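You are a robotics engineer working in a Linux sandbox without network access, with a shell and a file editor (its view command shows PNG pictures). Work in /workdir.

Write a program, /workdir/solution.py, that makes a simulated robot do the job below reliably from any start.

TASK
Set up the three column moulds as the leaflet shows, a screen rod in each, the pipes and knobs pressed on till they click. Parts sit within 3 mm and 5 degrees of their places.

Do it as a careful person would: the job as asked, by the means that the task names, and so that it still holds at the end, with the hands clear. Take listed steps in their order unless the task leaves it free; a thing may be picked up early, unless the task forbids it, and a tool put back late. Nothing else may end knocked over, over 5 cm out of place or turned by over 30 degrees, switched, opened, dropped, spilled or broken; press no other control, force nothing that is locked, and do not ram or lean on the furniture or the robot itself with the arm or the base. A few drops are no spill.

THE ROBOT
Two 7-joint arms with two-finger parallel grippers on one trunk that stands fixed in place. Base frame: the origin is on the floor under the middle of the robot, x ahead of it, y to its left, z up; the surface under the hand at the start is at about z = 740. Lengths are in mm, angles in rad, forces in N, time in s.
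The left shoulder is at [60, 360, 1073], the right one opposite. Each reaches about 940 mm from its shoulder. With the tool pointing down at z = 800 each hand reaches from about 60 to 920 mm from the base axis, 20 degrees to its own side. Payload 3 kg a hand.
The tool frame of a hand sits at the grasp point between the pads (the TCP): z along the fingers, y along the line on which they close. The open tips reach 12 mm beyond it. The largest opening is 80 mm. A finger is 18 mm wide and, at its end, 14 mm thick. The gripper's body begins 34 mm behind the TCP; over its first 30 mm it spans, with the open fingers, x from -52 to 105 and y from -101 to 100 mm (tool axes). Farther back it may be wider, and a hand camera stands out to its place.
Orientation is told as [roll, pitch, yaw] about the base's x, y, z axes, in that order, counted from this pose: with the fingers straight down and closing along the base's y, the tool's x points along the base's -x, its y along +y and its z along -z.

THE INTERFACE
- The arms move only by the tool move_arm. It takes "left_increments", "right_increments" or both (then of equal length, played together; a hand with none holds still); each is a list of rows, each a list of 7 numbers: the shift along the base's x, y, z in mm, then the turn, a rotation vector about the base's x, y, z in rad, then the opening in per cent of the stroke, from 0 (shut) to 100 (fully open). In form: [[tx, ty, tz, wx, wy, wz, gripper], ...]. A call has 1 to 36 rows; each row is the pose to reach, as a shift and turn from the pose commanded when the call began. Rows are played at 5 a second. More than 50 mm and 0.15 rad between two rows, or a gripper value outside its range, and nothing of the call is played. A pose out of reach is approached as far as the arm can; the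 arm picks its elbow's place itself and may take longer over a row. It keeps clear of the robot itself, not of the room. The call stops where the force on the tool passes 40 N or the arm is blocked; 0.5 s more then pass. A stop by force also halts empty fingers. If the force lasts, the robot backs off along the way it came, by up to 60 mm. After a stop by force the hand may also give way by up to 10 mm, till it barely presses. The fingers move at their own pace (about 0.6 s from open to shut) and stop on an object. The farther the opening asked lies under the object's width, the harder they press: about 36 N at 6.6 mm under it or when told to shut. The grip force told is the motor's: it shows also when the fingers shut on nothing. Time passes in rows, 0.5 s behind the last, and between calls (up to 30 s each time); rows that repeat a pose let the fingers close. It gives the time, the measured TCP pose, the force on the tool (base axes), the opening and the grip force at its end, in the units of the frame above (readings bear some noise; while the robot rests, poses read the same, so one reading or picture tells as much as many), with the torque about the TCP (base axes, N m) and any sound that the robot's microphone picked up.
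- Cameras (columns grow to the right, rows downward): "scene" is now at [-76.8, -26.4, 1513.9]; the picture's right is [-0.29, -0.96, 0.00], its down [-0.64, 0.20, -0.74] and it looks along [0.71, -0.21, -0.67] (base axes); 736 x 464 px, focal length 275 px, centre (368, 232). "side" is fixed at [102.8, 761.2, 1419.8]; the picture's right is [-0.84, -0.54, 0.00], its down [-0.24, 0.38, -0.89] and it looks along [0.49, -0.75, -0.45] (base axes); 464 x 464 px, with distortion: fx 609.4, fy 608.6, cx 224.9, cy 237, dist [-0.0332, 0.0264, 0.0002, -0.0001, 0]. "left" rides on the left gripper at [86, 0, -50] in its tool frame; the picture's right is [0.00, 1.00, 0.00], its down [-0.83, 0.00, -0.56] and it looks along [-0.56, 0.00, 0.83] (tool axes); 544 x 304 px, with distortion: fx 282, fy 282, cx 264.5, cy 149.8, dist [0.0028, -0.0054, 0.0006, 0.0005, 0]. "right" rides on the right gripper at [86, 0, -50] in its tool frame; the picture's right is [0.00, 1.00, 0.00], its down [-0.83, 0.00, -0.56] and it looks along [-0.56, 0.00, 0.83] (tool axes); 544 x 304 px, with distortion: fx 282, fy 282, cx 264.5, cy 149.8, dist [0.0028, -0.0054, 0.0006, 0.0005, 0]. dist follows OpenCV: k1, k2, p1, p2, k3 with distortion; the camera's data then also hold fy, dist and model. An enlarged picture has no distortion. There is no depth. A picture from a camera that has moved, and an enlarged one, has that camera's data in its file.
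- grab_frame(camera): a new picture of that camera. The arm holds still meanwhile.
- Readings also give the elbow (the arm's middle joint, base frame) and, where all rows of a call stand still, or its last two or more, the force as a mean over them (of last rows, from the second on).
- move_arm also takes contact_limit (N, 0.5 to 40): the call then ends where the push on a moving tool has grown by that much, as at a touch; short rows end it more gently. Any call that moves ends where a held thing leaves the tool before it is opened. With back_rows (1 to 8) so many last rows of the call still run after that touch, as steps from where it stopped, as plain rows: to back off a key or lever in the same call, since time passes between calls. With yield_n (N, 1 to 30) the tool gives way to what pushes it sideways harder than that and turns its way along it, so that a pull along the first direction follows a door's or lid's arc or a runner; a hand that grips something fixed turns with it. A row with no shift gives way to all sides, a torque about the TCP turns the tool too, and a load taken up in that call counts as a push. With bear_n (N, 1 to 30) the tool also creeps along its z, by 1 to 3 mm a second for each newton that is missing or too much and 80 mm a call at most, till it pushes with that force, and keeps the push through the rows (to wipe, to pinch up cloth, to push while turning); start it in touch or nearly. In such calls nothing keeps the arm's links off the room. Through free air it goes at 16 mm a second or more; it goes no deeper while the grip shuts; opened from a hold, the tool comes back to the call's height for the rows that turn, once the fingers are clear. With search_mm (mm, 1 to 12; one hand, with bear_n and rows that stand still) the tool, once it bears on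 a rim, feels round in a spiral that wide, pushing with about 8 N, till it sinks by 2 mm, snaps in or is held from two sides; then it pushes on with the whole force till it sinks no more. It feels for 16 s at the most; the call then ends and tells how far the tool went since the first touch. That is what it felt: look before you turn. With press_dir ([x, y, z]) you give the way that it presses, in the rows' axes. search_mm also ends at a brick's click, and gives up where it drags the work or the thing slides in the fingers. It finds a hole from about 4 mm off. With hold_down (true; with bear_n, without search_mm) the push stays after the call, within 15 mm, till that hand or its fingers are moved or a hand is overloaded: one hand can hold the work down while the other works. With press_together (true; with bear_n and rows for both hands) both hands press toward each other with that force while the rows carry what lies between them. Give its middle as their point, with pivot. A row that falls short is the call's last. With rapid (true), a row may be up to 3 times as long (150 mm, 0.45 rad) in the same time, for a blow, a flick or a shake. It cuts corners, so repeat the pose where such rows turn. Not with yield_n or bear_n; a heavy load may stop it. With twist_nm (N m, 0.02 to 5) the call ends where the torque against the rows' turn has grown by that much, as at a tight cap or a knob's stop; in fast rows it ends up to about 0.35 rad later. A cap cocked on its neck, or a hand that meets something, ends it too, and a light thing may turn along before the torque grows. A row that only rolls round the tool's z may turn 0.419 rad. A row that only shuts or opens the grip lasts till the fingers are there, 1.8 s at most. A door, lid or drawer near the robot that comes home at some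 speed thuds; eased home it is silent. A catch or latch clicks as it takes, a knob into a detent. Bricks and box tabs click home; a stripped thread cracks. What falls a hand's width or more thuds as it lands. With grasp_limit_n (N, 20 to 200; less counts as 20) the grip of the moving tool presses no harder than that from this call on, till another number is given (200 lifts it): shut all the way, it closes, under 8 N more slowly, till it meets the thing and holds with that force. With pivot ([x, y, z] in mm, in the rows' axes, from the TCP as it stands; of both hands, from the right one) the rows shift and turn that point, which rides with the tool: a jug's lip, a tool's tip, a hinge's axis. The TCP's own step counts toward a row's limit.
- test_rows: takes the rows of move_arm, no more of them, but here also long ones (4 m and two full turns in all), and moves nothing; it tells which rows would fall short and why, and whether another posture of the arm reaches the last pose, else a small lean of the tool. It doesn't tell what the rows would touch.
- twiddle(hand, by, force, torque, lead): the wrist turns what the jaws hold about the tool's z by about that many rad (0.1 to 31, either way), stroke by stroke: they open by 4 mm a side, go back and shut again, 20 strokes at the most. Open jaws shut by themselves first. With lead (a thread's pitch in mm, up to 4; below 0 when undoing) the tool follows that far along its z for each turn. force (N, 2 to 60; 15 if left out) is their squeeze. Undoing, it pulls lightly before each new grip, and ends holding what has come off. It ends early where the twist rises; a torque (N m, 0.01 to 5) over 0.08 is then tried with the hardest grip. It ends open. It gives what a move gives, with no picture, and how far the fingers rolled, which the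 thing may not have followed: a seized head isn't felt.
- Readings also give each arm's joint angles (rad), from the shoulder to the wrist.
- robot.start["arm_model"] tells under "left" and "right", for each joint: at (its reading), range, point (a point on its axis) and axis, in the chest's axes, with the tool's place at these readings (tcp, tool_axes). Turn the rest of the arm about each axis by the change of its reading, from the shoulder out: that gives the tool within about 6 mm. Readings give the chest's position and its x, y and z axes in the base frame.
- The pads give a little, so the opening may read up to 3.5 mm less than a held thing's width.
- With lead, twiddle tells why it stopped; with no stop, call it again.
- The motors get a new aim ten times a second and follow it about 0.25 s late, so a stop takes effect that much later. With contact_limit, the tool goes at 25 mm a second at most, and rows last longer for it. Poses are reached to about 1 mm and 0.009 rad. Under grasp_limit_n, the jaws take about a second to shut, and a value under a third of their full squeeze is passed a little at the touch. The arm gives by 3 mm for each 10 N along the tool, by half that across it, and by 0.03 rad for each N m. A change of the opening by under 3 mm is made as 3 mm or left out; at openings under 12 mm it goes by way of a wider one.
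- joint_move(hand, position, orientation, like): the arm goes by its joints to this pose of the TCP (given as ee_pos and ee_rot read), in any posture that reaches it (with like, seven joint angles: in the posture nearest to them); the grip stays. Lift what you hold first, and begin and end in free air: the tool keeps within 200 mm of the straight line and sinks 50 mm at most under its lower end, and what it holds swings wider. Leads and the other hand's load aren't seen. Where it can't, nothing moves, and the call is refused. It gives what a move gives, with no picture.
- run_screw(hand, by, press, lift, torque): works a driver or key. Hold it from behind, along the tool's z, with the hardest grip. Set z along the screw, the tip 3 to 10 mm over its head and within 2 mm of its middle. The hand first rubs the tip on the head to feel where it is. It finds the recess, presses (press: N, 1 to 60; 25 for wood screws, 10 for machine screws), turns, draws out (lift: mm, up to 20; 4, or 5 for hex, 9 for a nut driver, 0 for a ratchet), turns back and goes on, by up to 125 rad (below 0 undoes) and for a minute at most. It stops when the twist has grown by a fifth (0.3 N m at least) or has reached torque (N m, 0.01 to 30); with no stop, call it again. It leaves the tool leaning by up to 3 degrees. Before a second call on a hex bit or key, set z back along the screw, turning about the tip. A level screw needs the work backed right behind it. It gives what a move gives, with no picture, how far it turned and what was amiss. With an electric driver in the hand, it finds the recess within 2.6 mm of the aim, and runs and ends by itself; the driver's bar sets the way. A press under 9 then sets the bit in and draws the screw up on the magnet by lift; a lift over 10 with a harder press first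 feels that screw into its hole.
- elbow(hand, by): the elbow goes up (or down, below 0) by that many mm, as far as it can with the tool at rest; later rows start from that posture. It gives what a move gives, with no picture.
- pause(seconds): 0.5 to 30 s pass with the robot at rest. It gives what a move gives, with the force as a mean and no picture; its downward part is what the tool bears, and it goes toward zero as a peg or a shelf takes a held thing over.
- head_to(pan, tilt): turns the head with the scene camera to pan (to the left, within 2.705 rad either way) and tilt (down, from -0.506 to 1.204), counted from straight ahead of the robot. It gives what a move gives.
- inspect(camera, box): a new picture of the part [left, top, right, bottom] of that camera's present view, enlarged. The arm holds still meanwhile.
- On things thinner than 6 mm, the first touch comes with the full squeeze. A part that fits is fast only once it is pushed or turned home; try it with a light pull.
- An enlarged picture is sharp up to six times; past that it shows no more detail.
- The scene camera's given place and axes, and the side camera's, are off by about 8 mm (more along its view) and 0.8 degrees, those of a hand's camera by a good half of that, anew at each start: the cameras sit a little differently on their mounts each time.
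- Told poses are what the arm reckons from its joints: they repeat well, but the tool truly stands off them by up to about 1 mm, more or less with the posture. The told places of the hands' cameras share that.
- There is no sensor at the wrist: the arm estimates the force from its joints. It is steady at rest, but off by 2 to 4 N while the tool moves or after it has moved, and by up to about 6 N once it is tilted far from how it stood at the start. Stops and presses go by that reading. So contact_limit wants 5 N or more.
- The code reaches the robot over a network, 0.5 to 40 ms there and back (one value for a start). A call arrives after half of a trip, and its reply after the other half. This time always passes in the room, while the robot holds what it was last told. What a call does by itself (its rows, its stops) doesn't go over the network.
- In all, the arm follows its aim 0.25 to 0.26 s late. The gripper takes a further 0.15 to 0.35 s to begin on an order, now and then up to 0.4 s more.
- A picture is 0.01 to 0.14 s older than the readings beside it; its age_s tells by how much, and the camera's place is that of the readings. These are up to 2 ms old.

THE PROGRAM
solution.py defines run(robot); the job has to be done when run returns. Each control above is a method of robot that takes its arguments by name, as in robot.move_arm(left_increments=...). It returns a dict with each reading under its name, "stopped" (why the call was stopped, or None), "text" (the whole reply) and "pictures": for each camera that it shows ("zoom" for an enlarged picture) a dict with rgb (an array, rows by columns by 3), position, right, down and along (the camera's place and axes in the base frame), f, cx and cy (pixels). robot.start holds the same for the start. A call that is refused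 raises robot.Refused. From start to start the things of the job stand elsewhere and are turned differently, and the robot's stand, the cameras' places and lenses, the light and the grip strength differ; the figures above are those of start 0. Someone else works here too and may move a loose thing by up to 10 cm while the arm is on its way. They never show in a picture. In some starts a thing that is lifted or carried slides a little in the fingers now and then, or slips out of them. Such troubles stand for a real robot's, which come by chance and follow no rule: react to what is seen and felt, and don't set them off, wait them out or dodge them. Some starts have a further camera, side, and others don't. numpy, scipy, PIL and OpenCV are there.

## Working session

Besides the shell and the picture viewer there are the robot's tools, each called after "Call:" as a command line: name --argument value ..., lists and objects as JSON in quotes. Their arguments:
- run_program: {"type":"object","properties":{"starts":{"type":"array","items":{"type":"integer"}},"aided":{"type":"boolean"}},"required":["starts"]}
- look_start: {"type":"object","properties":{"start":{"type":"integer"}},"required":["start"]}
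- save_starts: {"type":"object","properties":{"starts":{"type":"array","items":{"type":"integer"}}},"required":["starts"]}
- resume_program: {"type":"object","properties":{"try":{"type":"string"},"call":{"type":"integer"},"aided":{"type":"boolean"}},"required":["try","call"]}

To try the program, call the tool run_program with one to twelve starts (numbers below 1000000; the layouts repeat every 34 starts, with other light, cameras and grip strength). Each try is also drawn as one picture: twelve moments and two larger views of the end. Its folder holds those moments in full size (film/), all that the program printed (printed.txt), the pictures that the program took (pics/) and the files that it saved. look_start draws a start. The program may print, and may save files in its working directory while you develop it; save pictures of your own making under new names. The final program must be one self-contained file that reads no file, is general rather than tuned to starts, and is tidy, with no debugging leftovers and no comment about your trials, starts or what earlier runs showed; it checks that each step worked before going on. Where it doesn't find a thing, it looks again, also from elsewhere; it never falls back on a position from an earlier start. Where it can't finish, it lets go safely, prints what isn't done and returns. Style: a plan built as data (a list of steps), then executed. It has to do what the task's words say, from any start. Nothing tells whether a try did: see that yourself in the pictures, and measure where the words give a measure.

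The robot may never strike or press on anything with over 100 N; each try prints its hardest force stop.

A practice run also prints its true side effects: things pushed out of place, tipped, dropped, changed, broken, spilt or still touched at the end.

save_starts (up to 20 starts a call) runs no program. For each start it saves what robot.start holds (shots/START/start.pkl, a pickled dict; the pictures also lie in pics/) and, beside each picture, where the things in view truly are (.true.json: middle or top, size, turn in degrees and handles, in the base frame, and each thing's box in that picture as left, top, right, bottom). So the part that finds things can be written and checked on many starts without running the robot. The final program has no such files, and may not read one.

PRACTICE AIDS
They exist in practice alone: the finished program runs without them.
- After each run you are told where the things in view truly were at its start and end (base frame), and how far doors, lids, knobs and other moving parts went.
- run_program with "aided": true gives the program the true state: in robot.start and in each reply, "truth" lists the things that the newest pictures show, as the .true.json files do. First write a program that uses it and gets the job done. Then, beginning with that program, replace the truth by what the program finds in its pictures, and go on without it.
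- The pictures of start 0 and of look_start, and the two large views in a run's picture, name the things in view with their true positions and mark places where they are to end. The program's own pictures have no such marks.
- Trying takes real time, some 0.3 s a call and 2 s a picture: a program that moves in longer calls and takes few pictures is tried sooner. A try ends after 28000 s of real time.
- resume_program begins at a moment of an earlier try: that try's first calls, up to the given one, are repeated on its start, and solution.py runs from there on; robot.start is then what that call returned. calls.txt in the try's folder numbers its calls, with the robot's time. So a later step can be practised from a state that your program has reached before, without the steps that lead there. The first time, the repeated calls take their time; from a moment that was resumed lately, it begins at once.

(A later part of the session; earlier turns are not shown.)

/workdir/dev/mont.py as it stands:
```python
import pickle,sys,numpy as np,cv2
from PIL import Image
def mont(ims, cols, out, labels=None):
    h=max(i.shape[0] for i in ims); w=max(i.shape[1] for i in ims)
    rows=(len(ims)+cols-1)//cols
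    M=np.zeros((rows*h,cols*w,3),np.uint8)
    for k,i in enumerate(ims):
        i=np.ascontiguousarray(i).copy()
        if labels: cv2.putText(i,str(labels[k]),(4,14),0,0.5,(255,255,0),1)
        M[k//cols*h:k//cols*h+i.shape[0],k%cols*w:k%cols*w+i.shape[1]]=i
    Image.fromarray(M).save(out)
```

```bash
cd /workdir && cat src/e_plan.py
```

```text
# ---------------------------------------------------------------- choosing grasps

# One carry: the part, taken at `source` by an arm whose tool has the pose `grip` in the part's
# frame, and brought to `goal`, which is either its place or a free spot on the bench.
Leg = namedtuple("Leg", "cost arm thing hold grip source goal final")
LEANS = (0.0, 0.17, -0.17, 0.32, -0.32, 0.47, -0.47, 0.6, -0.6)
STEEP_LEANS = (0.67, 0.74, 0.82)
LEAN_COST, CARRY_COST, LEAST_GAP, STEEPEST = 40.0, 45.0, 2.5, 1.3


def grip_of(hold, lean):
    """The tool's pose in a standing part's frame."""
    tips = 12 * np.cos(lean) + 9 * abs(np.sin(lean))
    middle = shift(0, hold.y, hold.low + tips) @ spin(z=hold.yaw)
    return middle @ tool_pose(np.sign(lean) * hold.short, 0, 0, lean=lean)


def fallen_grips(part):
    """Yields the ways to take a fallen part so that leaning the hand turns it toward upright."""
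    shape, poses = part.shape, [part.pose]
    if shape is PIPE:
        poses.append(part.pose @ shift(z=shape.height) @ spin(y=np.pi))
    for pose in poses:
        heading = np.arctan2(pose[1, 2], pose[0, 2])
        pose = shift(*place_of(pose)) @ spin(z=heading) @ spin(y=tilt_of(pose))
        waist = apply(pose, (0, 0, shape.waist.low + 12))
        for lean, yaw in product(np.radians(range(-56, 57, 7)), (heading, heading + np.pi)):
            tool = tool_pose(*waist, yaw, lean)
            lift = lift_off_bench(tool)
            grip = inv(pose) @ shift(z=lift) @ tool
            if lift < 8.5 and box_gap(apply(inv(grip), shape.cloud), BODY) > 3:
                yield LEAN_COST * abs(lean) + 1.5 * lift, pose, grip


def opening_of(hold):
    return min(hold.width + 2 * hold.gap, WIDEST)


def cheapest(legs):
    return min(filter(None, legs), key=lambda leg: leg.cost, default=None)


class Planner:
    """Finds the next carry that brings a part to its place, or nearer to it."""

    def __init__(self, bench, arms):
        self.bench, self.arms = bench, arms

    def stance(self, arm, turns, pose, hold, grip, cloud, other_end=None):
        """The cost of the best way to hold a part at a pose, and the pose turned to suit it."""
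        if norm(place_of(pose) - arm.shoulder) > STRETCH + FLANGE + 100:
            return None
        options = []
        for turn in turns:
            turned = pose @ spin(z=turn)
            tool = turned @ grip
            slack, (yaw, off) = arm.slack(tool), arm.yaw(tool)
            outward = yaw - np.arctan2(*(tool[:3, 3] - arm.shoulder)[1::-1])
            swing = 0.0 if other_end is None else yaw - arm.yaw(other_end @ grip)[0]
            if slack > 1.5 and off < YAW_PLAY:
                options.append((0.4 * max(25 - slack, 0) + 2 * abs(outward) + swing ** 2, turned))
        best, near = None, cloud[norm(cloud[:, :2] - pose[:2, 3], axis=1) < 400]
        for cost, turned in sorted(options, key=lambda option: option[0]):
            if best and cost > best[0]:
                break
            gap = arm.clearance(turned @ grip, opening_of(hold), near)
            cost += 0.04 * (FAR - gap) ** 2 + 4 * max(8 - gap, 0)
            if gap > LEAST_GAP and (best is None or cost < best[0]):
                best = cost, turned
        return best

    def puts(self, shape, seat):
        """The ways to hold a part in its place, the best first."""
        cloud, legs = self.bench.cloud(), []
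        holds = [hold for hold in shape.holds if hold.final]
        for lean, arm, hold in product(LEANS, self.arms, holds):
            grip = grip_of(hold, lean)
            put = self.stance(arm, shape.turns, seat, hold, grip, cloud)
            if put:
                cost = put[0] + LEAN_COST * abs(lean) + 3 * holds.index(hold)
                legs.append(Leg(cost, arm, None, hold, grip, None, put[1], True))
        return sorted(legs, key=lambda leg: leg.cost)

    def direct(self, thing, pose, puts):
        """The best carry from a pose on the bench straight to the part's place."""
        cloud, best = self.bench.cloud([thing]), None
        for put in puts:
            if best and put.cost > best.cost:
                break
            take = self.stance(put.arm, thing.shape.turns, pose, put.hold, put.grip, cloud,
                               put.goal)
            if take:
                leg = put._replace(cost=put.cost + take[0], thing=thing, source=take[1])
                best = cheapest([best, leg])
        return best

    def takes(self, thing, without=()):
        """The ways to pick a part up at all, the best first."""
        shape, cloud, legs = thing.shape, self.bench.cloud((thing, *without)), []
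        if thing.fallen():
            turns = ROUND[::2] if tilt_of(thing.pose) > 3.1 else [0.0]
            ways = [(*way, shape.waist) for way in fallen_grips(thing)]
        else:
            turns = shape.turns
            ways = [(LEAN_COST * abs(lean) + hold.short, thing.pose, grip_of(hold, lean), hold)
                    for lean, hold in product(LEANS + STEEP_LEANS, shape.holds)]
        for (cost, pose, grip, hold), arm in product(ways, self.arms):
            cost += 10 * self.arms.index(arm)
            if legs and not thing.fallen() and cost > cheapest(legs).cost + 15:
                continue
            take = self.stance(arm, turns, pose, hold, grip, cloud)
            if take:
                legs.append(Leg(cost + take[0], arm, thing, hold, grip, take[1], None, False))
        return sorted(legs, key=lambda leg: leg.cost)

    def spots(self, thing, cloud):
        """Free poses on the bench for a part, the near and roomy ones first."""
        bench, shape, found = self.bench, thing.shape, []
        foot = shape.cloud[::max(1, len(shape.cloud) // 80)] * (1, 1, 0)
        if thing.fallen():
            foot = np.vstack([foot, circle(max(shape.height / 2, 35), 0)])
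        others, clutter = cKDTree(cloud[:, :2]), cKDTree(bench.clutter[:, :2])
        yaws = [0.0] if shape.round else np.radians([0, 30, -30, 60, -60, 90])
        for x, y, yaw in product(XS[::12], YS[::12], yaws):
            pose = shift(x, y, BENCH) @ spin(z=yaw)
            points = apply(pose, foot)
            if bench.holds(points, 20).all():
                room = min(tree.query(points[:, :2], distance_upper_bound=110)[0].min() - margin
                           for tree, margin in ((others, 0), (clutter, 25)))
                if room > 20:
                    way = 0.1 * distance(pose, thing.pose) + 10 * abs(yaw)
                    found.append((way - min(room, 70), pose))
        return [pose for _, pose in sorted(found, key=lambda pair: pair[0])]

    def landings(self, take, tilt, spots, cloud):
        """Yields carries that leave a part at one of some spots, as low as the hand allows."""
        lie = take.thing.shape.lie(tilt)
        lie = shift(z=lift_off_bench(shift(z=BENCH) @ lie @ take.grip)) @ lie
        for k, spot in enumerate(spots):
            put = self.stance(take.arm, take.thing.shape.turns, spot, take.hold, lie @ take.grip,
                              cloud, take.source @ inv(lie))
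            if put:
                cost = take.cost + put[0] + 0.03 * distance(spot, take.source)
                yield k, take._replace(cost=CARRY_COST + cost, goal=put[1] @ lie)

    def relay(self, thing, worth):
        """The best carry to a free spot, given what it costs to go on from each spot."""
        cloud, legs, onward = self.bench.cloud([thing]), [], {}
        spots, tilt = self.spots(thing, cloud), tilt_of(thing.pose) * thing.fallen()
        for take in self.takes(thing)[:6]:
            for k, leg in self.landings(take, tilt, spots, cloud):
                if k not in onward:
                    onward[k] = worth(leg.goal)
                if onward[k] is not None:
                    legs.append(leg._replace(cost=leg.cost + onward[k]))
                if len(legs) >= 10:
                    break
            if legs:
                break
        return cheapest(legs)

    def righting(self, part):
        """The best carry that turns a fallen part upright, or else as near to that as can be."""
        shape, cloud, options = part.shape, self.bench.cloud([part]), []
        now, spots = tilt_of(part.pose), self.spots(part, cloud)[:60]
        tilts = [(100 * tilt, tilt) for tilt in np.linspace(0, shape.sway, 4)]
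        tilts += [(200 + 50 * tilt, tilt) for tilt in (*shape.lies, *shape.lies + 0.1)
                  if shape.sway < tilt < now - 0.3]
        for take, (cost, tilt) in product(self.takes(part), tilts + [(500, now)]):
            tool = shift(z=BENCH) @ shape.lie(tilt) @ take.grip
            lift, lean = lift_off_bench(tool), tilt_of(tool @ DOWN)
            if lift < 9 and lean < STEEPEST:
                options.append((take.cost + cost + 2 * lift + LEAN_COST * lean ** 2, take, tilt))
        for _, take, tilt in sorted(options, key=lambda option: option[0])[:40]:
            legs = [leg for _, leg in islice(self.landings(take, tilt, spots, cloud), 6)]
            for leg in sorted(legs, key=lambda leg: leg.cost)[:2]:
                if leg.arm.reaches([leg.source @ leg.grip, leg.goal @ leg.grip]):
                    return leg
        return self.clear_way(part)

    def refuge(self, arm):
        """A free spot for the part that an arm holds."""
        part, cloud = Thing(arm.load.shape, arm.pose() @ arm.held), self.bench.cloud()
        take = Leg(0.0, arm, part, arm.hold, inv(arm.held), part.pose, None, False)
        legs = self.landings(take, tilt_of(part.pose) * part.fallen(), self.spots(part, cloud),
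                             cloud)
        best = cheapest(leg for _, leg in islice(legs, 10))
        if best is None:
            raise Stuck(f"there is no room to set the {part.shape.name} down")
        return best.goal

    def clear_way(self, part):
        """The best carry that takes another loose part out of the way of this one."""
        others = [other for other in self.bench.loose() if other is not part]

        def gap(take, other, pose):
            return take.arm.clearance(take.source @ take.grip, opening_of(take.hold),
                                      apply(pose, other.shape.cloud))

        def blockers(take):
            return [other for other in others if gap(take, other, other.pose) <= LEAST_GAP]

        takes = sorted(self.takes(part, others),
                       key=lambda take: take.cost + CARRY_COST * len(blockers(take)))
        for take in takes[:4]:
            rest = take.cost + CARRY_COST * len(blockers(take))
            best = cheapest(self.relay(other, lambda spot: rest if gap(take, other, spot) > FAR - 1
                                       else None) for other in blockers(take))
            if best:
                return best
        return None

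    def next_leg(self, shape, seat):
        for part in filter(Thing.fallen, self.bench.loose()):
            leg = self.righting(part)
            if leg:
                return leg
        parts = [part for part in self.bench.loose(shape) if not part.fallen()]
        puts = self.puts(shape, seat)
        best = cheapest(self.direct(part, part.pose, puts) for part in parts)
        if not puts or best and best.cost < puts[0].cost + CARRY_COST:
            return best
        for part in parts:
            def onward(spot):
                leg = self.direct(part, spot, puts)
                return leg and leg.cost

            best = cheapest([best, self.relay(part, onward)])
        return best or cheapest(self.clear_way(part) for part in parts)
```

```bash
cd /workdir && cat src/f_job.py
```

```text
# ---------------------------------------------------------------- the job

# A step sets one part at `y` along the base, with its foot `seat` above the base's foot. The part
# slides in over the last `entry` mm, round or into its `guide`; it is let go `drop` above its
# seat, after being pressed on if it `snaps`.
Step = namedtuple("Step", "shape y seat entry guide drop snaps")
PLAN = ([Step(BUNG, y, 8, 10, BASE, 0, False) for y in SOCKETS]
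        + [Step(PIPE, y, 30, 12, BUNG, 0, True) for y in SOCKETS]
        + [Step(YOKE, 0, 90, 50, PIPE, 5, False)]
        + [Step(ROD, y, 42, 98, PIPE, 0, False) for y in SOCKETS]
        + [Step(LID, y, 132, 52, PIPE, 0, False) for y in SOCKETS]
        + [Step(KNOB, y, 172, 12, LID, 0, True) for y in SOCKETS])

# Tool poses as x, y, z, yaw and lean: in the robot's frame to park and to find the base, and from
# the base's foot to calibrate a camera and to look over the bench.
PARKING = {"right": (500, -480, 1080), "left": (450, 430, 1100)}
LOOKOUTS = [(590, y, 1060) for y in (-320, -60, -580, 120)]
CLOSE_UPS = [(-25, -10, 220), (-35, -35, 230, 1.3), (-105, -10, 190, 0, -0.35),
             (-35, 15, 230, -1.3)]
SURVEY = [(-65, -250, 300), (-235, -270, 320), (-235, -10, 320), (-235, 250, 320),
          (-185, 430, 310), (-95, 220, 310)]
SECOND_SURVEY = [(-40, 290, 290, 0.5), (-130, 100, 270, 0.8), (-130, 0, 270, -0.8),
                 (-60, -330, 290, -0.5), (-330, -330, 300), (-330, -50, 300), (-330, 250, 300)]
INSPECTION = (-75, 0, 200)
LEFT_SURVEY = [(-225, 370, 310, -0.6), (-145, 350, 260, -1.2)]
IN_HAND = (1.2, 0.3, 3, 0.01, 0.06, 0.04)
# Where a part is aimed, along the hand's x and y, after each time that it would not go in.
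RETRIES = ((0, 0), (1.2, 0), (-1.2, 0), (0, 0), (0, 1.2), (0, -1.2))
ATTEMPTS = 14


class Job:
    def __init__(self, robot):
        self.right, self.left = self.arms = Arm(robot, "right"), Arm(robot, "left")
        self.bench = self.origin = self.focus = None
        self.placed, self.misses = {}, Counter()

    # -- getting to know the bench

    def park(self, arm):
        goal = tool_pose(*PARKING[arm.side])
        if not np.allclose(arm.aim, goal, atol=5):
            arm.travel(goal, self.bench)

    def look_from(self, arm, origin, station, points=None):
        goal = arm.within_reach(origin @ tool_pose(*station), 5)
        for _ in range(4 if self.bench else 0):
            if not arm.passes(goal, WIDEST, self.bench.cloud()):
                goal = arm.within_reach(shift(z=25) @ goal, 5)
        arm.travel(goal, self.bench, WIDEST)
        return arm.look(points)

    def find_base(self):
        for lookout in LOOKOUTS:
            self.right.travel(tool_pose(*lookout), None, WIDEST)
            view = self.right.look()
            for pose in candidates(view, BASE, [], most=3):
                trial = Thing(BASE, pose)
                fit([view], [trial], [], (10, 10, 8, 0, 0, 0.05), (12, 8, 5, 3, 2, 1.5))
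                if view.match(trial, []).merit > 0.3:
                    return Thing(BASE, pose)
        raise Stuck("the base plate was not found")

    def survey(self):
        """Finds the base, calibrates the right camera on it, and finds all else on the bench."""
        self.park(self.left)
        base = self.find_base()
        self.origin = self.focus = shift(*place_of(base.pose))
        close = [self.look_from(self.right, self.origin, station, base.cloud())
                 for station in CLOSE_UPS]
        views = [self.look_from(self.right, self.origin, station) for station in SURVEY]
        fit(close, [base], [], (10, 10, 0, 0, 0, 0.05), (12, 10, 8, 6, 4),
            camera_spread=(8, 8, 8, 0, 0, 0))
        fit(close + views, [base], [], (3, 3, 0, 0, 0, 0.02), (4, 3, 2, 1, 0.7, 0.5, 0.5),
            camera_spread=(4, 4, 4, 0.01, 0.01, 0.01))
        self.bench = Bench(base)
        self.bench.search(views, least=0.7)
        self.bench.find_edges(views)
        self.bench.search(views)
        views += self.find_missing()
        self.bench.map_clutter(views)

    def examine(self, suspect):
        """Looks closely and from three sides at what may be a part, to tell how it lies."""
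        arm, middle, views = self.right, suspect.middle(), []
        outward = np.arctan2(*(middle - arm.shoulder)[1::-1])
        round_it = np.vstack([suspect.cloud()[::9] + step for step in cuboid(*[(-22, 22)] * 3)])
        self.park(self.left)
        for turn in (-0.8, 0, 0.8):
            with suppress(Trouble):
                origin = shift(*middle[:2], BENCH) @ spin(z=outward + turn)
                views.append(self.look_from(arm, origin, INSPECTION, round_it))
        if views:
            self.bench.identify(views, suspect)

    def find_missing(self):
        """Looks from one station after another till the place of every part is known."""
        bench, views = self.bench, []
        stations = sorted(SURVEY, key=lambda station: distance(
            self.origin @ shift(station[0] + 130, station[1]), self.focus)) + SECOND_SURVEY
        for station in stations:
            if not any(map(bench.missing, KIT)):
                break
            self.park(self.left)
            try:
                view = self.look_from(self.right, self.origin, station)
            except Trouble:
                continue
            views.append(view)
            bench.confirm([view], bench.loose())
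            for shape in filter(bench.missing, KIT):
                for suspect in bench.suspects(view, shape)[:3]:
                    if bench.missing(shape) and bench.has_room(suspect):
                        self.examine(suspect)
        return views

    def calibrate_left(self):
        """Makes the left camera agree with what the right one has found."""
        views = [self.look_from(self.left, self.origin, station) for station in LEFT_SURVEY]
        things = [Thing(thing.shape, thing.pose) for thing in self.bench.things
                  if thing.shape in (BASE, BUNG, PIPE)]
        fit(views, things, things, (0.7, 0.7, 0.3, 0, 0, 0.003), (12, 10, 7, 5, 3, 2, 1.5, 1),
            camera_spread=(4, 4, 4, 0.01, 0.01, 0.01))

    # -- taking and setting down

    def sight(self, leg, things):
        """Makes sure that a part is still there, and tells the tool's pose for taking it."""
        bench, view = self.bench, leg.arm.look()
        known = len(bench.things)
        bench.confirm([view], things)
        match = view.match(leg.thing, bench.things)
        if leg.thing in bench.things and match.seen > 0.2 and match.share < 0.5:
            bench.things.remove(leg.thing)
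        if len(bench.things) < known:
            raise Trouble("a part is not where it was")
        return leg.thing.pose @ leg.grip

    def fetch(self, leg):
        arm, part, bench = leg.arm, leg.thing, self.bench
        part.pose = self.focus = leg.source
        self.park(self.left if arm is self.right else self.right)
        if arm.camera.bench is None:
            self.calibrate_left()
        arm.travel(arm.cruising(leg.source @ leg.grip), bench, opening_of(leg.hold))
        grasp = self.sight(leg, bench.loose())
        if arm.clearance(grasp, arm.opening, bench.cloud([part])) < 1:
            raise Trouble(f"there is no room for the hand at the {part.shape.name}")
        above = part.cloud()[:, 2].max() + 14 - arm.lowest(grasp)
        if above + 20 < arm.aim[2, 3] - grasp[2, 3]:
            arm.go(shift(z=above + 10) @ grasp)
            grasp = self.sight(leg, [part])
        arm.nudge(shift(z=above) @ grasp)
        if not arm.lower(arm.pose()[2, 3] - grasp[2, 3]):
            raise Trouble(f"the hand touched something on its way to the {part.shape.name}")
        if norm(place_of(arm.pose()) - place_of(grasp)) > 1.5:
            arm.nudge(grasp)
        arm.set_opening(0)
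        bench.things.remove(part)
        if not arm.grips(leg.hold):
            arm.set_opening(opening_of(leg.hold))
            raise Trouble(f"the fingers missed the {part.shape.name}")
        held = inv(arm.pose()) @ grasp @ inv(leg.grip)
        held[1, 3] = inv(leg.grip)[1, 3]
        arm.load, arm.hold, arm.held = part, leg.hold, held

    def study_load(self, arm, view):
        """Measures how the part lies between the fingers, where it may have slid or swung."""
        shape, trials = arm.load.shape, []
        axes = shift(*place_of(view.tool)) @ spin(z=heading_of(view.tool))
        slides = np.arange(0, arm.leeway(), 6)
        for guesses in ([(0, 0)], product(slides, [0]), product(slides, (-0.3, -0.15, 0.15, 0.3))):
            for slide, swing in guesses:
                part = Thing(shape, axes @ spin(y=swing) @ shift(z=-slide) @ inv(axes)
                             @ view.tool @ arm.held)
                fit([view], [part], [], IN_HAND, (4, 3, 2.5, 1.5, 0.8, 0.5, 0.4), frame=axes)
                match = view.match(part, [])
                trials.append((match.share - 0.008 * slide - 0.3 * abs(swing), match, part))
            _, match, part = max(trials, key=lambda trial: trial[0])
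            if match.share > 0.8 or match.seen < 0.2:
                break
        if match.share < 0.5 and match.seen >= 0.2:
            raise Trouble(f"the {shape.name} does not show between the fingers")
        arm.held = inv(view.tool) @ part.pose
        return part

    def let_go(self, arm, pose):
        part = arm.load
        arm.set_opening(opening_of(arm.hold))
        part.pose, arm.load = pose, None
        self.bench.things.append(part)
        clear = part.cloud()[:, 2].max() + 20 - arm.lowest(arm.aim)
        arm.go(arm.cruising(shift(z=clear) @ arm.aim))

    def set_down(self, arm, spot, doubtful=False):
        """Leaves a part on the bench; if there is doubt about how it then lies, it is examined."""
        part, hover = arm.load, shift(z=25 + min(arm.leeway(), 36)) @ spot @ inv(arm.held)
        arm.travel(arm.within_reach(hover), self.bench)
        with suppress(Trouble):
            self.study_load(arm, arm.look(apply(arm.pose() @ arm.held, part.shape.cloud)))
        arm.nudge(shift(z=12) @ spot @ inv(arm.held))
        arm.lower(14)
        if (arm.pose() @ arm.held)[2, 3] > spot[2, 3] + 6:
            raise Trouble(f"the {part.shape.name} touched something above the bench")
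        self.let_go(arm, spot)
        if doubtful:
            self.focus = spot
            self.bench.things.remove(part)
            self.examine(part)

    # -- putting in place

    def guides(self, step):
        if step.guide is BASE:
            return [self.bench.base]
        return [thing for other, thing in self.placed.items() if other.shape is step.guide
                and (step.shape is YOKE or other.y == step.y)]

    def check_grip(self, arm, step, seat):
        """Makes sure that the part, as it now lies between the fingers, can still be put in."""
        tool = shift(z=step.drop) @ seat @ inv(arm.held)
        slid = place_of(inv(arm.held))[2] - place_of(grip_of(arm.hold, tilt_of(tool @ DOWN)))[2]
        if (tilt_of(arm.pose() @ arm.held) > 0.12 or step.snaps and slid > 6 or arm.slack(tool) < 0
                or arm.clearance(tool, opening_of(arm.hold), self.bench.cloud()) < 0.5):
            raise Trouble(f"the {step.shape.name} has shifted in the fingers")

    def take_aim(self, arm, step, seat):
        """Looks at the part and its guides together, and tells where its seat truly is."""
        guides = [Thing(guide.shape, guide.pose) for guide in self.guides(step)]
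        foot = step.shape.cloud[step.shape.cloud[:, 2] < 35]
        view = arm.look(np.vstack([apply(arm.pose() @ arm.held, foot),
                                   apply(shift(z=step.entry) @ seat, foot[foot[:, 2] < 5]),
                                   apply(seat @ shift(z=step.entry * (step.guide is PIPE)),
                                         circle(32, 0))]))
        part = self.study_load(arm, view)
        self.check_grip(arm, step, seat)
        others = [thing for thing in self.bench.things if thing not in self.guides(step)]
        fit([view], guides, [part, *guides, *others], (1.5, 1.5, 0.4, 0, 0, 0.002),
            (3, 2, 1.2, 0.7, 0.5, 0.4))
        moves = [apply(new.pose @ inv(old.pose), place_of(seat)) - place_of(seat)
                 for new, old in zip(guides, self.guides(step))
                 if view.match(new, [part, *guides, *others]).share > 0.5]
        return shift(*np.mean(moves or [np.zeros(3)], axis=0)) @ seat

    def line_up(self, arm, mouth):
        """Brings the part down to just above its mouth, taking out what the readings show amiss."""
        arm.nudge(shift(z=16) @ mouth @ inv(arm.held))
        for height in (10, 6, 3):
            arm.move(*place_of(mouth) + (0, 0, height) - place_of(arm.pose() @ arm.held))

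    def enter(self, arm, step, goal):
        """Lowers the part from its mouth to its seat; tells whether it went in."""
        def height():
            return (arm.pose() @ arm.held)[2, 3] - goal[2, 3]

        caught = False
        if not step.shape.round:
            # A long part that catches at one end swings in the fingers, with no force to feel.
            arm.lower(height() - step.entry + 6)
            view = arm.look(apply(arm.pose() @ arm.held, step.shape.cloud))
            caught = tilt_of(self.study_load(arm, view).pose) > 0.03
        if not caught:
            arm.lower(height() - (step.drop or -1.5))
            if height() < step.drop + (5 if step.snaps else 2.5):
                return True
        arm.move(z=step.entry + 22 - height())
        return False

    def install(self, arm, step, seat):
        name = step.shape.name
        hover = step.entry + max(26, arm.leeway() + 10)
        arm.travel(arm.within_reach(shift(z=hover) @ seat @ inv(arm.held)), self.bench)
        self.focus, arm.snapped = seat, False
        for _ in range(4):
            goal = self.take_aim(arm, step, seat)
            aside = arm.aim[:3, :2] @ RETRIES[self.misses[step] % len(RETRIES)]
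            self.line_up(arm, shift(*aside[:2], step.entry) @ goal)
            if self.enter(arm, step, goal):
                break
            self.misses[step] += 1
        else:
            raise Trouble(f"the {name} would not go in")
        if step.snaps:
            arm.press()
            if not arm.snapped:
                raise Trouble(f"the {name} did not click")
            arm.move(*(place_of(goal) - place_of(arm.pose() @ arm.held))[:2])
        part = arm.load
        self.let_go(arm, seat)
        self.check_seat(arm, part)
        part.seated, self.placed[step] = True, part

    def check_seat(self, arm, part):
        """Looks whether a part sits in its place; if not, it counts as loose again."""
        view, trial = arm.look(part.cloud()), Thing(part.shape, part.pose)
        others = [thing for thing in self.bench.things if thing is not part]
        for spread, windows in (((1.5, 1.5, 1, 0.02, 0.02, 0.01), (3, 2, 1.2, 0.7, 0.5)),
                                ((3, 3, 8, 0.1, 0.1, 0.01), (9, 6, 4, 2.5, 1.5, 1, 0.7))):
            fit([view], [trial], others, spread, windows)
            match = view.match(trial, others, metal=bool(part.shape.metal))
            if match.seen < 0.1:
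                return
            if match.share > 0.5:
                break
        else:
            self.bench.things.remove(part)
            raise Trouble(f"the {part.shape.name} does not show in its place")
        if norm(trial.middle() - part.middle()) > 3 or tilt_of(trial.pose) > np.radians(5):
            part.pose = trial.pose
            raise Trouble(f"the {part.shape.name} sits badly")

    # -- working through the plan

    def free_hands(self):
        for arm in self.arms:
            if arm.load:
                self.set_down(arm, Planner(self.bench, self.arms).refuge(arm), doubtful=True)

    def advance(self, step):
        """Makes the one carry that brings a step nearest to being done."""
        self.free_hands()
        self.find_missing()
        seat = self.bench.base.pose @ shift(0, step.y, step.seat)
        leg = Planner(self.bench, self.arms).next_leg(step.shape, shift(z=step.drop) @ seat)
        if leg is None:
            raise Stuck(f"no {step.shape.name} was found within reach")
        self.fetch(leg)
        if leg.final:
            self.install(leg.arm, step, shift(z=-step.drop) @ leg.goal)
        else:
            self.set_down(leg.arm, leg.goal, doubtful=leg.thing.fallen())

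    def perform(self, step):
        for _ in range(ATTEMPTS):
            try:
                self.advance(step)
            except Trouble as trouble:
                print(f"Trying again, as {trouble}.")
            if step in self.placed:
                return
        raise Stuck(f"the {step.shape.name} could not be put in its place")

    def withdraw(self):
        """Sets down what is still held and takes the hands away."""
        for arm in self.arms:
            with suppress(Trouble, Stuck):
                self.free_hands()
            with suppress(Trouble):
                if arm.load:
                    arm.lower(arm.lowest(arm.pose()) - BENCH)
                    self.let_go(arm, arm.pose() @ arm.held)
            with suppress(Trouble):
                self.park(arm)


def run(robot):
    job = Job(robot)
    try:
        job.survey()
        for step in PLAN:
            job.perform(step)
    except (Trouble, Stuck) as reason:
        print(f"Giving up, as {reason}.")
    job.withdraw()
    for step in PLAN:
        if step not in job.placed:
            print(f"Not done: the {step.shape.name} at {step.y:+.0f} mm along the base.")
```

```bash
cd /workdir && cat build.py dev/wrap.py dev/off.py dev/t9.py dev/ed.py; ls; ls runs | tail -20
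```

```text
"""build.py final | dev [steps=N] [state=FILE] [verbose=1] [keep=1] [extra=FILE]"""
import sys,glob,base64,zlib,re
o=dict(a.split('=') for a in sys.argv[2:])
s=''.join(open(f).read().strip('\n')+'\n\n\n' for f in sorted(glob.glob('src/[a-y]_*.py'))).rstrip('\n')+'\n'
if sys.argv[1]=='dev':
    st=base64.b64encode(zlib.compress(open(o['state'],'rb').read())).decode() if 'state' in o else None
    c0=int(re.findall(r'state_(\d+)',o['state'])[0]) if st else 0
    s+='\nSTEPS=%s; VERBOSE=%s; KEEP=%s; CALL0=%d; STATE=%r\n'%(o.get('steps'),o.get('verbose',0),o.get('keep',0),c0,st)+open('dev/wrap.py').read()
    if 'extra' in o: s+=open(o['extra']).read()
open('solution.py','w').write(s); compile(s,'solution.py','exec'); print(len(s.split('\n')),'lines')


# ================================================================ development wrapper
import pickle, time, base64, zlib, traceback
np.set_printoptions(precision=2, suppress=True, linewidth=200)
SH = {s.name: s for s in [*KIT, BASE]}
class D: calls = 0; t = 0; truth = None; n = 0; job = None; seen = {}; shots = []
def log(*a):
    with open('log.txt', 'a') as h: print('%4d %5.0f' % (D.calls, D.t), *a, file=h)
_print = print
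def print(*a, **k):
    if 'file' not in k: log('PRINT', *a)
    _print(*a, **k)
class Spy:
    def __init__(s, robot): s.r = robot; s.start = robot.start; s.Refused = robot.Refused
    def __getattr__(s, name):
        def call(**k):
            r = getattr(s.r, name)(**k); D.calls += 1; D.t = r.get('t', D.t)
            if r.get('truth'): D.truth = r['truth']
            x = [l for l in r['text'].split('\n') if l.startswith(('heard', 'stops'))]
            if (r.get('stopped') and 'by as much' not in r['stopped']) or x: log('      !', (r.get('stopped') or '')[:90], x)
            return r
        return call
def draw(v, things, others=None, window=0.6):
    im = np.uint8(v.rgb).copy(); k = 2
    im = cv2.resize(im, None, fx=k, fy=k, interpolation=cv2.INTER_CUBIC)
    for t in things:
        e, _ = v.edges(t, window, v.cover([o for o in (things if others is None else others) if o is not t]))
        if e is None: continue
        for u, w, g in zip(v.project(e.points), e.weights, e.gaps):
            cv2.circle(im, tuple(np.int32(((u + .5) * k - .5) * 16)), 12, (0, 255, 255) if w > .25 and abs(g) < window else (255, 0, 0), -1, cv2.LINE_AA, 4)
    return cv2.rotate(im, cv2.ROTATE_180)
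def save(im, tag): cv2.imwrite('v%04d_%s.jpg' % (D.calls, tag), im[..., ::-1], [cv2.IMWRITE_JPEG_QUALITY, 85])
def tdiff(t):
    c = [x for x in D.truth or [] if x['name'].split()[-1] == t.shape.name]
    if not c: return ''
    mid = apply(t.pose, (0, 0, t.shape.height / 2)); x = min(c, key=lambda x: norm(mid - x['centre']))
    return 'true%s tilt %s d=%s' % (x['centre'], x.get('tilt'), mid - x['centre'])
def patch(cls, name):
    def deco(f):
        old = getattr(cls, name)
        setattr(cls, name, lambda self, *a, **k: f(old, self, *a, **k))
    return deco
def six(p): return '%s %s' % (place_of(p), (turn_of(p) * 1000).round())
def foot(arm): return arm.pose() @ arm.held
class Pk(pickle.Pickler):
    def persistent_id(s, o):
        if isinstance(o, Shape): return o.name
        if isinstance(o, Spy): return 'robot'
        if o is _Job: return 'class _Job'
        if isinstance(o, type) and globals().get(o.__name__) is o and o.__module__ == _Job.__module__: return 'class ' + o.__name__
def dump(o, f):
    with open(f, 'wb') as h: Pk(h).dump(o)
@patch(Job, 'survey')
def _(old, s):
    t0 = time.process_time(); old(s); b = s.bench
    log('survey cpu %.0f' % (time.process_time() - t0), 'base', six(b.base.pose), 'cam', six(s.right.camera.error), 'missing', [k.name for k in KIT if b.missing(k)])
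    log(' '.join('%s%s' % (t.shape.name[0], place_of(t.pose)[:2].round(1)) for t in b.loose()))
@patch(Job, 'calibrate_left')
def _(old, s): old(s); log('left cam', six(s.left.camera.error))
@patch(Job, 'perform')
def _(old, s, step):
    keep = [(a.reply, a.wide) for a in s.arms]
    for a in s.arms:
        a.reply = {k: v for k, v in a.reply.items() if k not in ('pictures', 'truth')}; a.wide = dict(a.wide, rgb=np.zeros(a.wide['rgb'].shape, np.uint8))
    dump(s, 'state_%04d.pkl' % D.calls)
    log('== STEP', PLAN.index(step), step.shape.name, step.y); old(s, step)
@patch(Job, 'fetch')
def _(old, s, leg):
    log('fetch', leg.arm.side, leg.thing.shape.name, place_of(leg.source)[:2], 'lean %.2f' % tilt_of(leg.grip @ DOWN), 'hold', leg.hold.width, leg.hold.short, 'final' if leg.final else place_of(leg.goal)[:2], 'cost %.0f' % leg.cost)
    old(s, leg); a = leg.arm
    log('   held', six(a.held @ leg.grip), 'w', a.reading('gripper_width'), 'grip', a.reading('gripper_force'))
@patch(Job, 'sight')
def _(old, s, leg, things):
    p = leg.thing.pose
    try: return old(s, leg, things)
    finally:
        m = D.view.match(leg.thing, s.bench.things)
        log('   sight', place_of(leg.thing.pose)[:2] - place_of(p)[:2], '%.2f %.2f' % m, tdiff(leg.thing))
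        if m.share < .7 or len(things) > 1: save(draw(D.view, s.bench.things, window=1), 'sight')
@patch(Arm, 'look')
def _(old, s, points=None):
    D.view = v = old(s, points)
    if KEEP: dump((np.uint8(v.rgb), {k: x for k, x in v.__dict__.items() if k != 'rgb'}, D.job.bench and D.job.bench.things, s.load, s.held, D.truth), 'view_%04d.pkl' % D.calls)
    return v
@patch(Job, 'study_load')
def _(old, s, arm, view):
    h = arm.held
    try: part = old(s, arm, view)
    except Trouble: save(draw(view, [Thing(arm.load.shape, view.tool @ h)]), 'lost'); raise
    a, b = view.tool @ h, part.pose
    log('   inhand', place_of(b) - place_of(a), (turn_of(b @ inv(a)) * 1000).round(), '%.2f %.2f' % view.match(part, []), tdiff(part))
    D.part = part; return part
@patch(Job, 'take_aim')
def _(old, s, arm, step, seat):
    g = old(s, arm, step, seat); d = shift(*place_of(g) - place_of(seat))
    G = [Thing(t.shape, d @ t.pose) for t in s.guides(step)]; O = [D.part, *G] + [t for t in s.bench.things if t not in s.guides(step)]
    log('   aim', place_of(d), ['%.2f %.2f' % D.view.match(t, O) for t in G]); D.goal = g
    save(draw(D.view, [D.part, *G], O), 'aim'); return g
def state(a):
    o = 'F %s' % a.reading('force')
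    if a.load and getattr(D, 'goal', None) is not None and distance(foot(a), D.goal) < 20: o += ' foot %s tilt %.0f' % (place_of(foot(a)) - place_of(D.goal), 1000 * tilt_of(foot(a)))
    else: o += ' tcp %s' % place_of(a.pose())
    return o + ' w %.1f' % a.reading('gripper_width')
@patch(Job, 'line_up')
def _(old, s, arm, *a): old(s, arm, *a); log('   lined', state(arm))
@patch(Arm, 'lower')
def _(old, s, *a, **k): r = old(s, *a, **k); log('   lower', r, state(s)); return r
@patch(Arm, 'play')
def _(old, s, poses, **k):
    r = old(s, poses, **k)
    if getattr(D, 'pressing', 0): D.fs.append(round(float(s.reading('force')[2])))
    return r
@patch(Arm, 'press')
def _(old, s, *a, **k):
    D.pressing, D.fs = 1, []; r = old(s, *a, **k); D.pressing = 0; log('   press', D.fs, s.snapped, state(s)); return r
@patch(Arm, 'grips')
def _(old, s, hold):
    r = old(s, hold)
    if not r: log('   NOGRIP', state(s))
    return r
_fit = fit
def fit(views, things, *a, **k):
    _fit(views, things, *a, **k); D.fitted = things[0]
@patch(Job, 'check_seat')
def _(old, s, arm, part):
    seat = part.pose; D.fitted = part
    try: old(s, arm, part)
    finally:
        t = D.fitted; O = [o for o in s.bench.things if o is not part]
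        log('   seat', place_of(t.pose) - place_of(seat), (turn_of(t.pose @ inv(seat)) * 1000).round(), '%.2f %.2f' % D.view.match(t, O), tdiff(t))
        save(draw(D.view, [t], O), 'seat')
@patch(Job, 'find_missing')
def _(old, s):
    m = [k.name for k in KIT if s.bench.missing(k)]
    if m: log('   missing', m)
    r = old(s)
    if m: log('   still missing', [k.name for k in KIT if s.bench.missing(k)], 'after', len(r), 'views')
    for x in D.truth or []:
        if m and x.get('tilt', 0) > 5: log('      tilted', x['name'], x['centre'], x['tilt'])
    return r
@patch(Job, 'let_go')
def _(old, s, arm, *a):
    part = arm.load; log('   let go', state(arm)); old(s, arm, *a)
_run, _Job = run, Job
def run(robot):
    spy = Spy(robot); global Job
    class Up(pickle.Unpickler):
        def persistent_load(s, n): return spy if n == 'robot' else globals()[n[6:]] if n.startswith('class ') else SH[n]
    if STATE:
        import io
        job = Up(io.BytesIO(zlib.decompress(base64.b64decode(STATE)))).load(); D.calls = CALL0
    else: job = _Job(spy)
    D.job = job; Job = lambda r: job
    if STATE: _Job.survey = lambda s: None
    if STEPS is not None:
        f = _Job.perform; _Job.perform = lambda s, st: f(s, st) if PLAN.index(st) < STEPS else None
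    t0 = time.time()
    try: _run(spy)
    except Exception: print(traceback.format_exc())
    print('END placed', len(job.placed), 'real %.0f s' % (time.time() - t0), 'cpu %.0f' % time.process_time())
import sys,pickle,time,glob,io; sys.path.insert(0,'dev')
from mont import mont
for _f in sorted(glob.glob('src/[a-y]_*.py')): exec(compile(open(_f).read(),_f,'exec'))
np.set_printoptions(precision=2,suppress=True,linewidth=160)
SH={s.name:s for s in [*KIT,BASE]}; _Job=Job
class Up(pickle.Unpickler):
    def persistent_load(s,n): return None if n=='robot' else globals()[n[6:]] if n.startswith('class ') else SH[n]
def load(f): return Up(open(f,'rb')).load()
def view(f):
    rgb,d,things,ld,held,truth=load(f); v=View.__new__(View); v.__dict__.update(d); v.rgb=np.float32(rgb)
    v.things,v.load,v.held,v.truth=things,ld,held,truth; return v
def draw(v,things,others=None,window=0.6,k=1):
    im=cv2.resize(np.uint8(v.rgb),None,fx=k,fy=k,interpolation=cv2.INTER_CUBIC)
    for t in things:
        e,_=v.edges(t,window,v.cover([o for o in (things if others is None else others) if o is not t]))
        if e is None: continue
        for u,w,g in zip(v.project(e.points),e.weights,e.gaps):
            cv2.circle(im,tuple(np.int32(((u+.5)*k-.5)*16)),10,(0,255,255) if w>.3 and abs(g)<window else (255,0,0),-1,cv2.LINE_AA,4)
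    return cv2.rotate(im,cv2.ROTATE_180)
def six(p): return '%s %s'%(place_of(p),(turn_of(p)*1000).round())
exec(open('dev/t1.py').read())
import json
CL=pickle.load(open('dev/clutter.pkl','rb'))
class FakeRobot: pass
def load(s):
    r=FakeRobot(); r.start=pickle.load(open(f'shots/{s}/start.pkl','rb'))
    tr={}
    for f in glob.glob(f'shots/{s}/pics/*.true.json'):
        for t in json.load(open(f))['things']: tr[(t['name'],tuple(t['centre']))]=t
    b=Bench(Thing(BASE,shift(824.5,-310,740))); b.things+=truth_things(tr.values())
    b.clutter,b.front,b.back=CL[s if s in CL and s!=3 else 10]
    return b,[Arm(r,'right'),Arm(r,'left')]
Z={BUNG:8,PIPE:30,YOKE:95,ROD:42,LID:132,KNOB:172}
if __name__=='__main__':
  for s in map(int,sys.argv[1:]):
    b,arms=load(s); P=Planner(b,arms); out=''; t0=time.time()
    for sh in Z:
        out+=' |'+sh.name
        for y in ([0] if sh is YOKE else SOCKETS):
            seat=b.base.pose@shift(0,y,Z[sh])
            for _ in range(5):
                leg=P.next_leg(sh,seat)
                if leg is None: out+=' NONE %s'%[place_of(t.pose)[:2] for t in b.loose(sh)]; b.loose(sh) and b.things.remove(b.loose(sh)[0]); break
                lean=tilt_of(leg.grip@DOWN); cl=b.cloud([leg.thing])
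                g=[leg.arm.clearance(p@leg.grip,opening_of(leg.hold),cl,740) for p in (leg.source,leg.goal)]
                out+=' %s%s%.0f/%.0f,%.0f'%('' if leg.final else '[%s %s>%s]'%(leg.arm.side[0],leg.thing.shape.name,place_of(leg.goal)[:2].astype(int)),'F' if leg.hold.width==56 and sh is BUNG else '',np.degrees(lean),*g)+('s' if leg.hold.short else '')
                leg.thing.pose=leg.goal
                if leg.final: leg.thing.seated=True; break
    print(s,'%.0fs'%(time.time()-t0),out)
def sub(p,*pairs):
    s=open(p).read()
    for a,b in pairs:
        assert a in s,(p,a); s=s.replace(a,b)
    open(p,'w').write(s)
def cut(p,a,b,new):
    s=open(p).read(); i=s.index(a); j=s.index(b,i+1) if b else len(s)
    open(p,'w').write(s[:i]+new+s[j:])
build.py
dev
lay.py
pics
runs
shots
solution.py
src
src_012
start0
011_start1
011_start4
011_start5
011_start6
011_start7
011_start8
011_start9
012_start1
012_start10
012_start11
012_start12
012_start13
012_start2
012_start3
012_start5
012_start6
012_start7
012_start8
012_start9
013_start0
```

```bash
cd /workdir && ls -la runs/013_start0 | head -20; cat runs/013_start0/printed.txt | head -40; cat dev/t1.py | head -60; ls dev
```

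```text
total 1036
drwxr-xr-x  4 agent agent   4096 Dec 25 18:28 .
drwxr-xr-x 42 agent agent   4096 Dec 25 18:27 ..
-rw-r--r--  1 agent agent   2812 Jan  1  1970 calls.txt
drwxr-xr-x  2 agent agent   4096 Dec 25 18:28 film
-rw-r--r--  1 agent agent 933237 Jan  1  1970 film.png
drwxr-xr-x  2 agent agent   4096 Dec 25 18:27 pics
-rw-r--r--  1 agent agent   5667 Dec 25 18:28 printed.txt
-rw-r--r--  1 agent agent  73787 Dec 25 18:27 solution.py
-rw-r--r--  1 agent agent  16517 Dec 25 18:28 texts.txt
{'stopped': None, 'text': 'every row is in reach', 'every row is in reach': '', 'truth': [{'name': 'foot bung', 'centre': [619.0, 35.0, 757.0], 'size': [56.0, 56.0, 34.0], 'yaw': -112.0, 'tilt': 0, 'foot_top_z': [740.0, 774.0]}, {'name': 'flower screen rod', 'centre': [631.0, -514.0, 811.0], 'size': [43.0, 43.0, 142.0], 'yaw': -110.0, 'tilt': 0, 'foot_top_z': [740.0, 882.0]}, {'name': 'guide lid', 'centre': [641.0, -611.0, 750.0], 'size': [56.0, 56.0, 20.0], 'yaw': -61.0, 'tilt': 0, 'foot_top_z': [740.0, 760.0]}, {'name': 'foot bung', 'centre': [737.0, -23.0, 757.0], 'size': [56.0, 56.0, 34.0], 'yaw': -91.0, 'tilt': 0, 'foot_top_z': [740.0, 774.0]}, {'name': 'flower screen rod', 'centre': [727.0, -518.0, 811.0], 'size': [43.0, 43.0, 142.0], 'yaw': -84.0, 'tilt': 0, 'foot_top_z': [740.0, 882.0]}, {'name': 'guide lid', 'centre': [754.0, -614.0, 750.0], 'size': [56.0, 56.0, 20.0], 'yaw': -88.0, 'tilt': 0, 'foot_top_z': [740.0, 760.0]}, {'name': 'foot bung', 'centre': [885.0, 38.0, 757.0], 'size': [56.0, 56.0, 34.0], 'yaw': -83.0, 'tilt': 0, 'foot_top_z': [740.0, 774.0]}, {'name': 'flower screen rod', 'centre': [814.0, -512.0, 811.0], 'size': [43.0, 43.0, 142.0], 'yaw': -106.0, 'tilt': 0, 'foot_top_z': [740.0, 882.0]}, {'name': 'guide lid', 'centre': [830.0, -626.0, 750.0], 'size': [56.0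, 56.0, 20.0], 'yaw': -91.0, 'tilt': 0, 'foot_top_z': [740.0, 760.0]}, {'name': 'pipe yoke', 'centre': [692.0, -325.0, 745.0], 'size': [282.0, 64.0, 10.0], 'yaw': -85.0, 'tilt': 0, 'foot_top_z': [740.0, 750.0]}, {'name': 'mould pipe', 'centre': [641.0, -87.0, 795.0], 'size': [50.0, 49.0, 110.0], 'yaw': 27.0, 'tilt': 0, 'foot_top_z': [740.0, 850.0]}, {'name': 'pull knob', 'centre': [608.0, -211.0, 751.0], 'size': [23.0, 23.0, 22.0], 'yaw': 18.0, 'tilt': 0, 'foot_top_z': [740.0, 762.0]}, {'name': 'mould pipe', 'centre': [727.0, -110.0, 795.0], 'size': [50.0, 49.0, 110.0], 'yaw': 2.0, 'tilt': 0, 'foot_top_z': [740.0, 850.0]}, {'name': 'pull knob', 'centre': [598.0, -280.0, 751.0], 'size': [23.0, 23.0, 22.0], 'yaw': -6.0, 'tilt': 0, 'foot_top_z': [740.0, 762.0]}, {'name': 'mould pipe', 'centre': [847.0, -107.0, 795.0], 'size': [50.0, 49.0, 110.0], 'yaw': 19.0, 'tilt': 0, 'foot_top_z': [740.0, 850.0]}, {'name': 'pull knob', 'centre': [612.0, -373.0, 751.0], 'size': [23.0, 23.0, 22.0], 'yaw': -5.0, 'tilt': 0, 'foot_top_z': [740.0, 762.0]}], 'dt': 0.23891568183898926}
{'stopped': None, 'text': 'right hand would fall short: row 2, 3, 4 (row 2: the arm is stretched; short by 59.0 mm and 0.0 rad; no clear posture reaches the last pose from here)', 'right hand would fall short': 'row 2, 3, 4 (row 2: the arm is stretched; short by 59.0 mm and 0.0 rad; no clear posture reaches the last pose from here)', 'truth': [{'name': 'foot bung', 'centre': [619.0, 35.0, 757.0], 'size': [56.0, 56.0, 34.0], 'yaw': -112.0, 'tilt': 0, 'foot_top_z': [740.0, 774.0]}, {'name': 'flower screen rod', 'centre': [631.0, -514.0, 811.0], 'size': [43.0, 43.0, 142.0], 'yaw': -110.0, 'tilt': 0, 'foot_top_z': [740.0, 882.0]}, {'name': 'guide lid', 'centre': [641.0, -611.0, 750.0], 'size': [56.0, 56.0, 20.0], 'yaw':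 -61.0, 'tilt': 0, 'foot_top_z': [740.0, 760.0]}, {'name': 'foot bung', 'centre': [737.0, -23.0, 757.0], 'size': [56.0, 56.0, 34.0], 'yaw': -91.0, 'tilt': 0, 'foot_top_z': [740.0, 774.0]}, {'name': 'flower screen rod', 'centre': [727.0, -518.0, 811.0], 'size': [43.0, 43.0, 142.0], 'yaw': -84.0, 'tilt': 0, 'foot_top_z': [740.0, 882.0]}, {'name': 'guide lid', 'centre': [754.0, -614.0, 750.0], 'size': [56.0, 56.0, 20.0], 'yaw': -88.0, 'tilt': 0, 'foot_top_z': [740.0, 760.0]}, {'name': 'foot bung', 'centre': [885.0, 38.0, 757.0], 'size': [56.0, 56.0, 34.0], 'yaw': -83.0, 'tilt': 0, 'foot_top_z': [740.0, 774.0]}, {'name': 'flower screen rod', 'centre': [814.0, -512.0, 811.0], 'size': [43.0, 43.0, 142.0], 'yaw': -106.0, 'tilt': 0, 'foot_top_z': [740.0, 882.0]}, {'name': 'guide lid', 'centre': [830.0, -626.0, 750.0], 'size': [56.0, 56.0, 20.0], 'yaw': -91.0, 'tilt': 0, 'foot_top_z': [740.0, 760.0]}, {'name': 'pipe yoke', 'centre': [692.0, -325.0, 745.0], 'size': [282.0, 64.0, 10.0], 'yaw': -85.0, 'tilt': 0, 'foot_top_z': [740.0, 750.0]}, {'name': 'mould pipe', 'centre': [641.0, -87.0, 795.0], 'size': [50.0, 49.0, 110.0], 'yaw': 27.0, 'tilt': 0, 'foot_top_z': [740.0, 850.0]}, {'name': 'pull knob', 'centre': [608.0, -211.0, 751.0], 'size': [23.0, 23.0, 22.0], 'yaw': 18.0, 'tilt': 0, 'foot_top_z': [740.0, 762.0]}, {'name': 'mould pipe', 'centre': [727.0, -110.0, 795.0], 'size': [50.0, 49.0, 110.0], 'yaw': 2.0, 'tilt': 0, 'foot_top_z': [740.0, 850.0]}, {'name': 'pull knob', 'centre': [598.0, -280.0, 751.0], 'size': [23.0, 23.0, 22.0], 'yaw': -6.0, 'tilt': 0, 'foot_top_z': [740.0, 762.0]}, {'name': 'mould pipe', 'centre': [847.0, -107.0, 795.0], 'size': [50.0, 49.0, 110.0], 'yaw': 19.0, 'tilt': 0, 'foot_top_z': [740.0, 850.0]}, {'name': 'pull knob', 'centre': [612.0, -373.0, 751.0],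 'size': [23.0, 23.0, 22.0], 'yaw': -5.0, 'tilt': 0, 'foot_top_z': [740.0, 762.0]}], 'dt': 0.6304690837860107}
620 -250 0.0 0.6  mo mo mo mo mo mo mx -x -o mo mo mo
620 -250 0.0 0.9  mo mo mo mo mo mo mx -x -o mo mo mo
620 -250 0.0 1.2  mx mo mo mo mo mo -x -x -o mo mo mo
620 -250 3.1 0.6  mx -x -o mo mo mo mo mo mo mo mo mo
620 -250 3.1 0.9  mo -o -o mo mo mo mo mo mo mo mo mo
620 -250 3.1 1.2  mx -o -o mo mo mo -x -x mo mo mo mo
800 -550 0.0 0.6  mo mo mo mo -x -x -x -x -x mo mo mo
800 -550 0.0 0.9  mo mo mo -x -x -x -x -x -x mo mo mo
800 -550 0.0 1.2  mo mo mo -x -x -x -x -x -x mo mo mo
800 -550 3.1 0.6  mo -o mo mo -x -x -x -x -x mo mo mo
800 -550 3.1 0.9  mo -o mo -x -x -x -x -x -x mo mo mo
800 -550 3.1 1.2  mx -o mo -x -x -x -x -x -x mo mo mo
import sys,pickle,time,glob; sys.path.insert(0,'dev')
from mont import mont
for _f in sorted(glob.glob('src/[a-y]_*.py')): exec(compile(open(_f).read(),_f,'exec'))
np.set_printoptions(precision=2,suppress=True,linewidth=160)
def T(q):
    t=np.eye(4); t[:3,:3]=q['R']; t[:3,3]=q['p']; return t
def mkview(cam,q,w=80): return View(cam,q['pic'],T(q),w)
def draw(v,things,k=1,others=None,window=1):
    im=cv2.resize(np.uint8(v.rgb),None,fx=k,fy=k,interpolation=cv2.INTER_CUBIC)
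    for t in things:
        e,_=v.edges(t,window,v.cover([o for o in (things if others is None else others) if o is not t]))
        if e is None: continue
        for u,w,g in zip(v.project(e.points),e.weights,e.gaps):
            cv2.circle(im,tuple(np.int32(((u+.5)*k-.5)*16)),8,(0,255,255) if w>.25 and abs(g)<window else (255,0,0),-1,cv2.LINE_AA,4)
    for f in v.fingers:
        p=v.project(f); cv2.polylines(im,[np.int32(p[hull_of(p)]*k)],True,(255,255,0))
    return cv2.rotate(im,cv2.ROTATE_180)
SH={s.name:s for s in KIT}
def truth_things(tr):
    out=[]
    for t in tr:
        s=SH[t['name'].split()[-1]]
        out.append(Thing(s,shift(*t['centre'][:2],t['foot_top_z'][0])@spin(z=wrap(np.radians(t['yaw']+90),np.pi) if s is YOKE else 0)))
    return out
def topmap(b,extra=()):
    im=np.full((*CELLS.shape[:2],3),60,np.uint8); im[b.holds(CELLS)]=(110,120,130)
    P=np.vstack([b.cloud(),*extra]); P=P[np.argsort(P[:,2])]
    col=cv2.applyColorMap(np.uint8(np.clip((P[:,2]-740)/200,0,1)*255)[:,None],cv2.COLORMAP_JET)[:,0,::-1]
    for p,c in zip(P,col): cv2.circle(im,(int((p[1]-YS[0])/CELL),int((p[0]-XS[0])/CELL)),1,c.tolist(),-1)
    return cv2.rotate(im,cv2.ROTATE_180)
cal.pkl
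cal1.py
cal2.py
cal3.py
chk.py
chk2.py
clutter.pkl
ed.py
env.py
exp1.py
exp2.py
exp3.py
exp4.py
exp5.py
explib.py
geo.py
he.pkl
mont.py
off.py
prof.py
shp.py
slides.py
stats1.py
stats2.py
stats3.py
t1.py
t10.py
t11.py
t12.py
t13.py
t14.py
t15.py
t16.py
t17.py
t18.py
t19.py
t2.py
t3.py
t4.py
t5.py
t6.py
t7.py
t8.py
t9.py
wrap.py
x0.npy
x_rows.py
```

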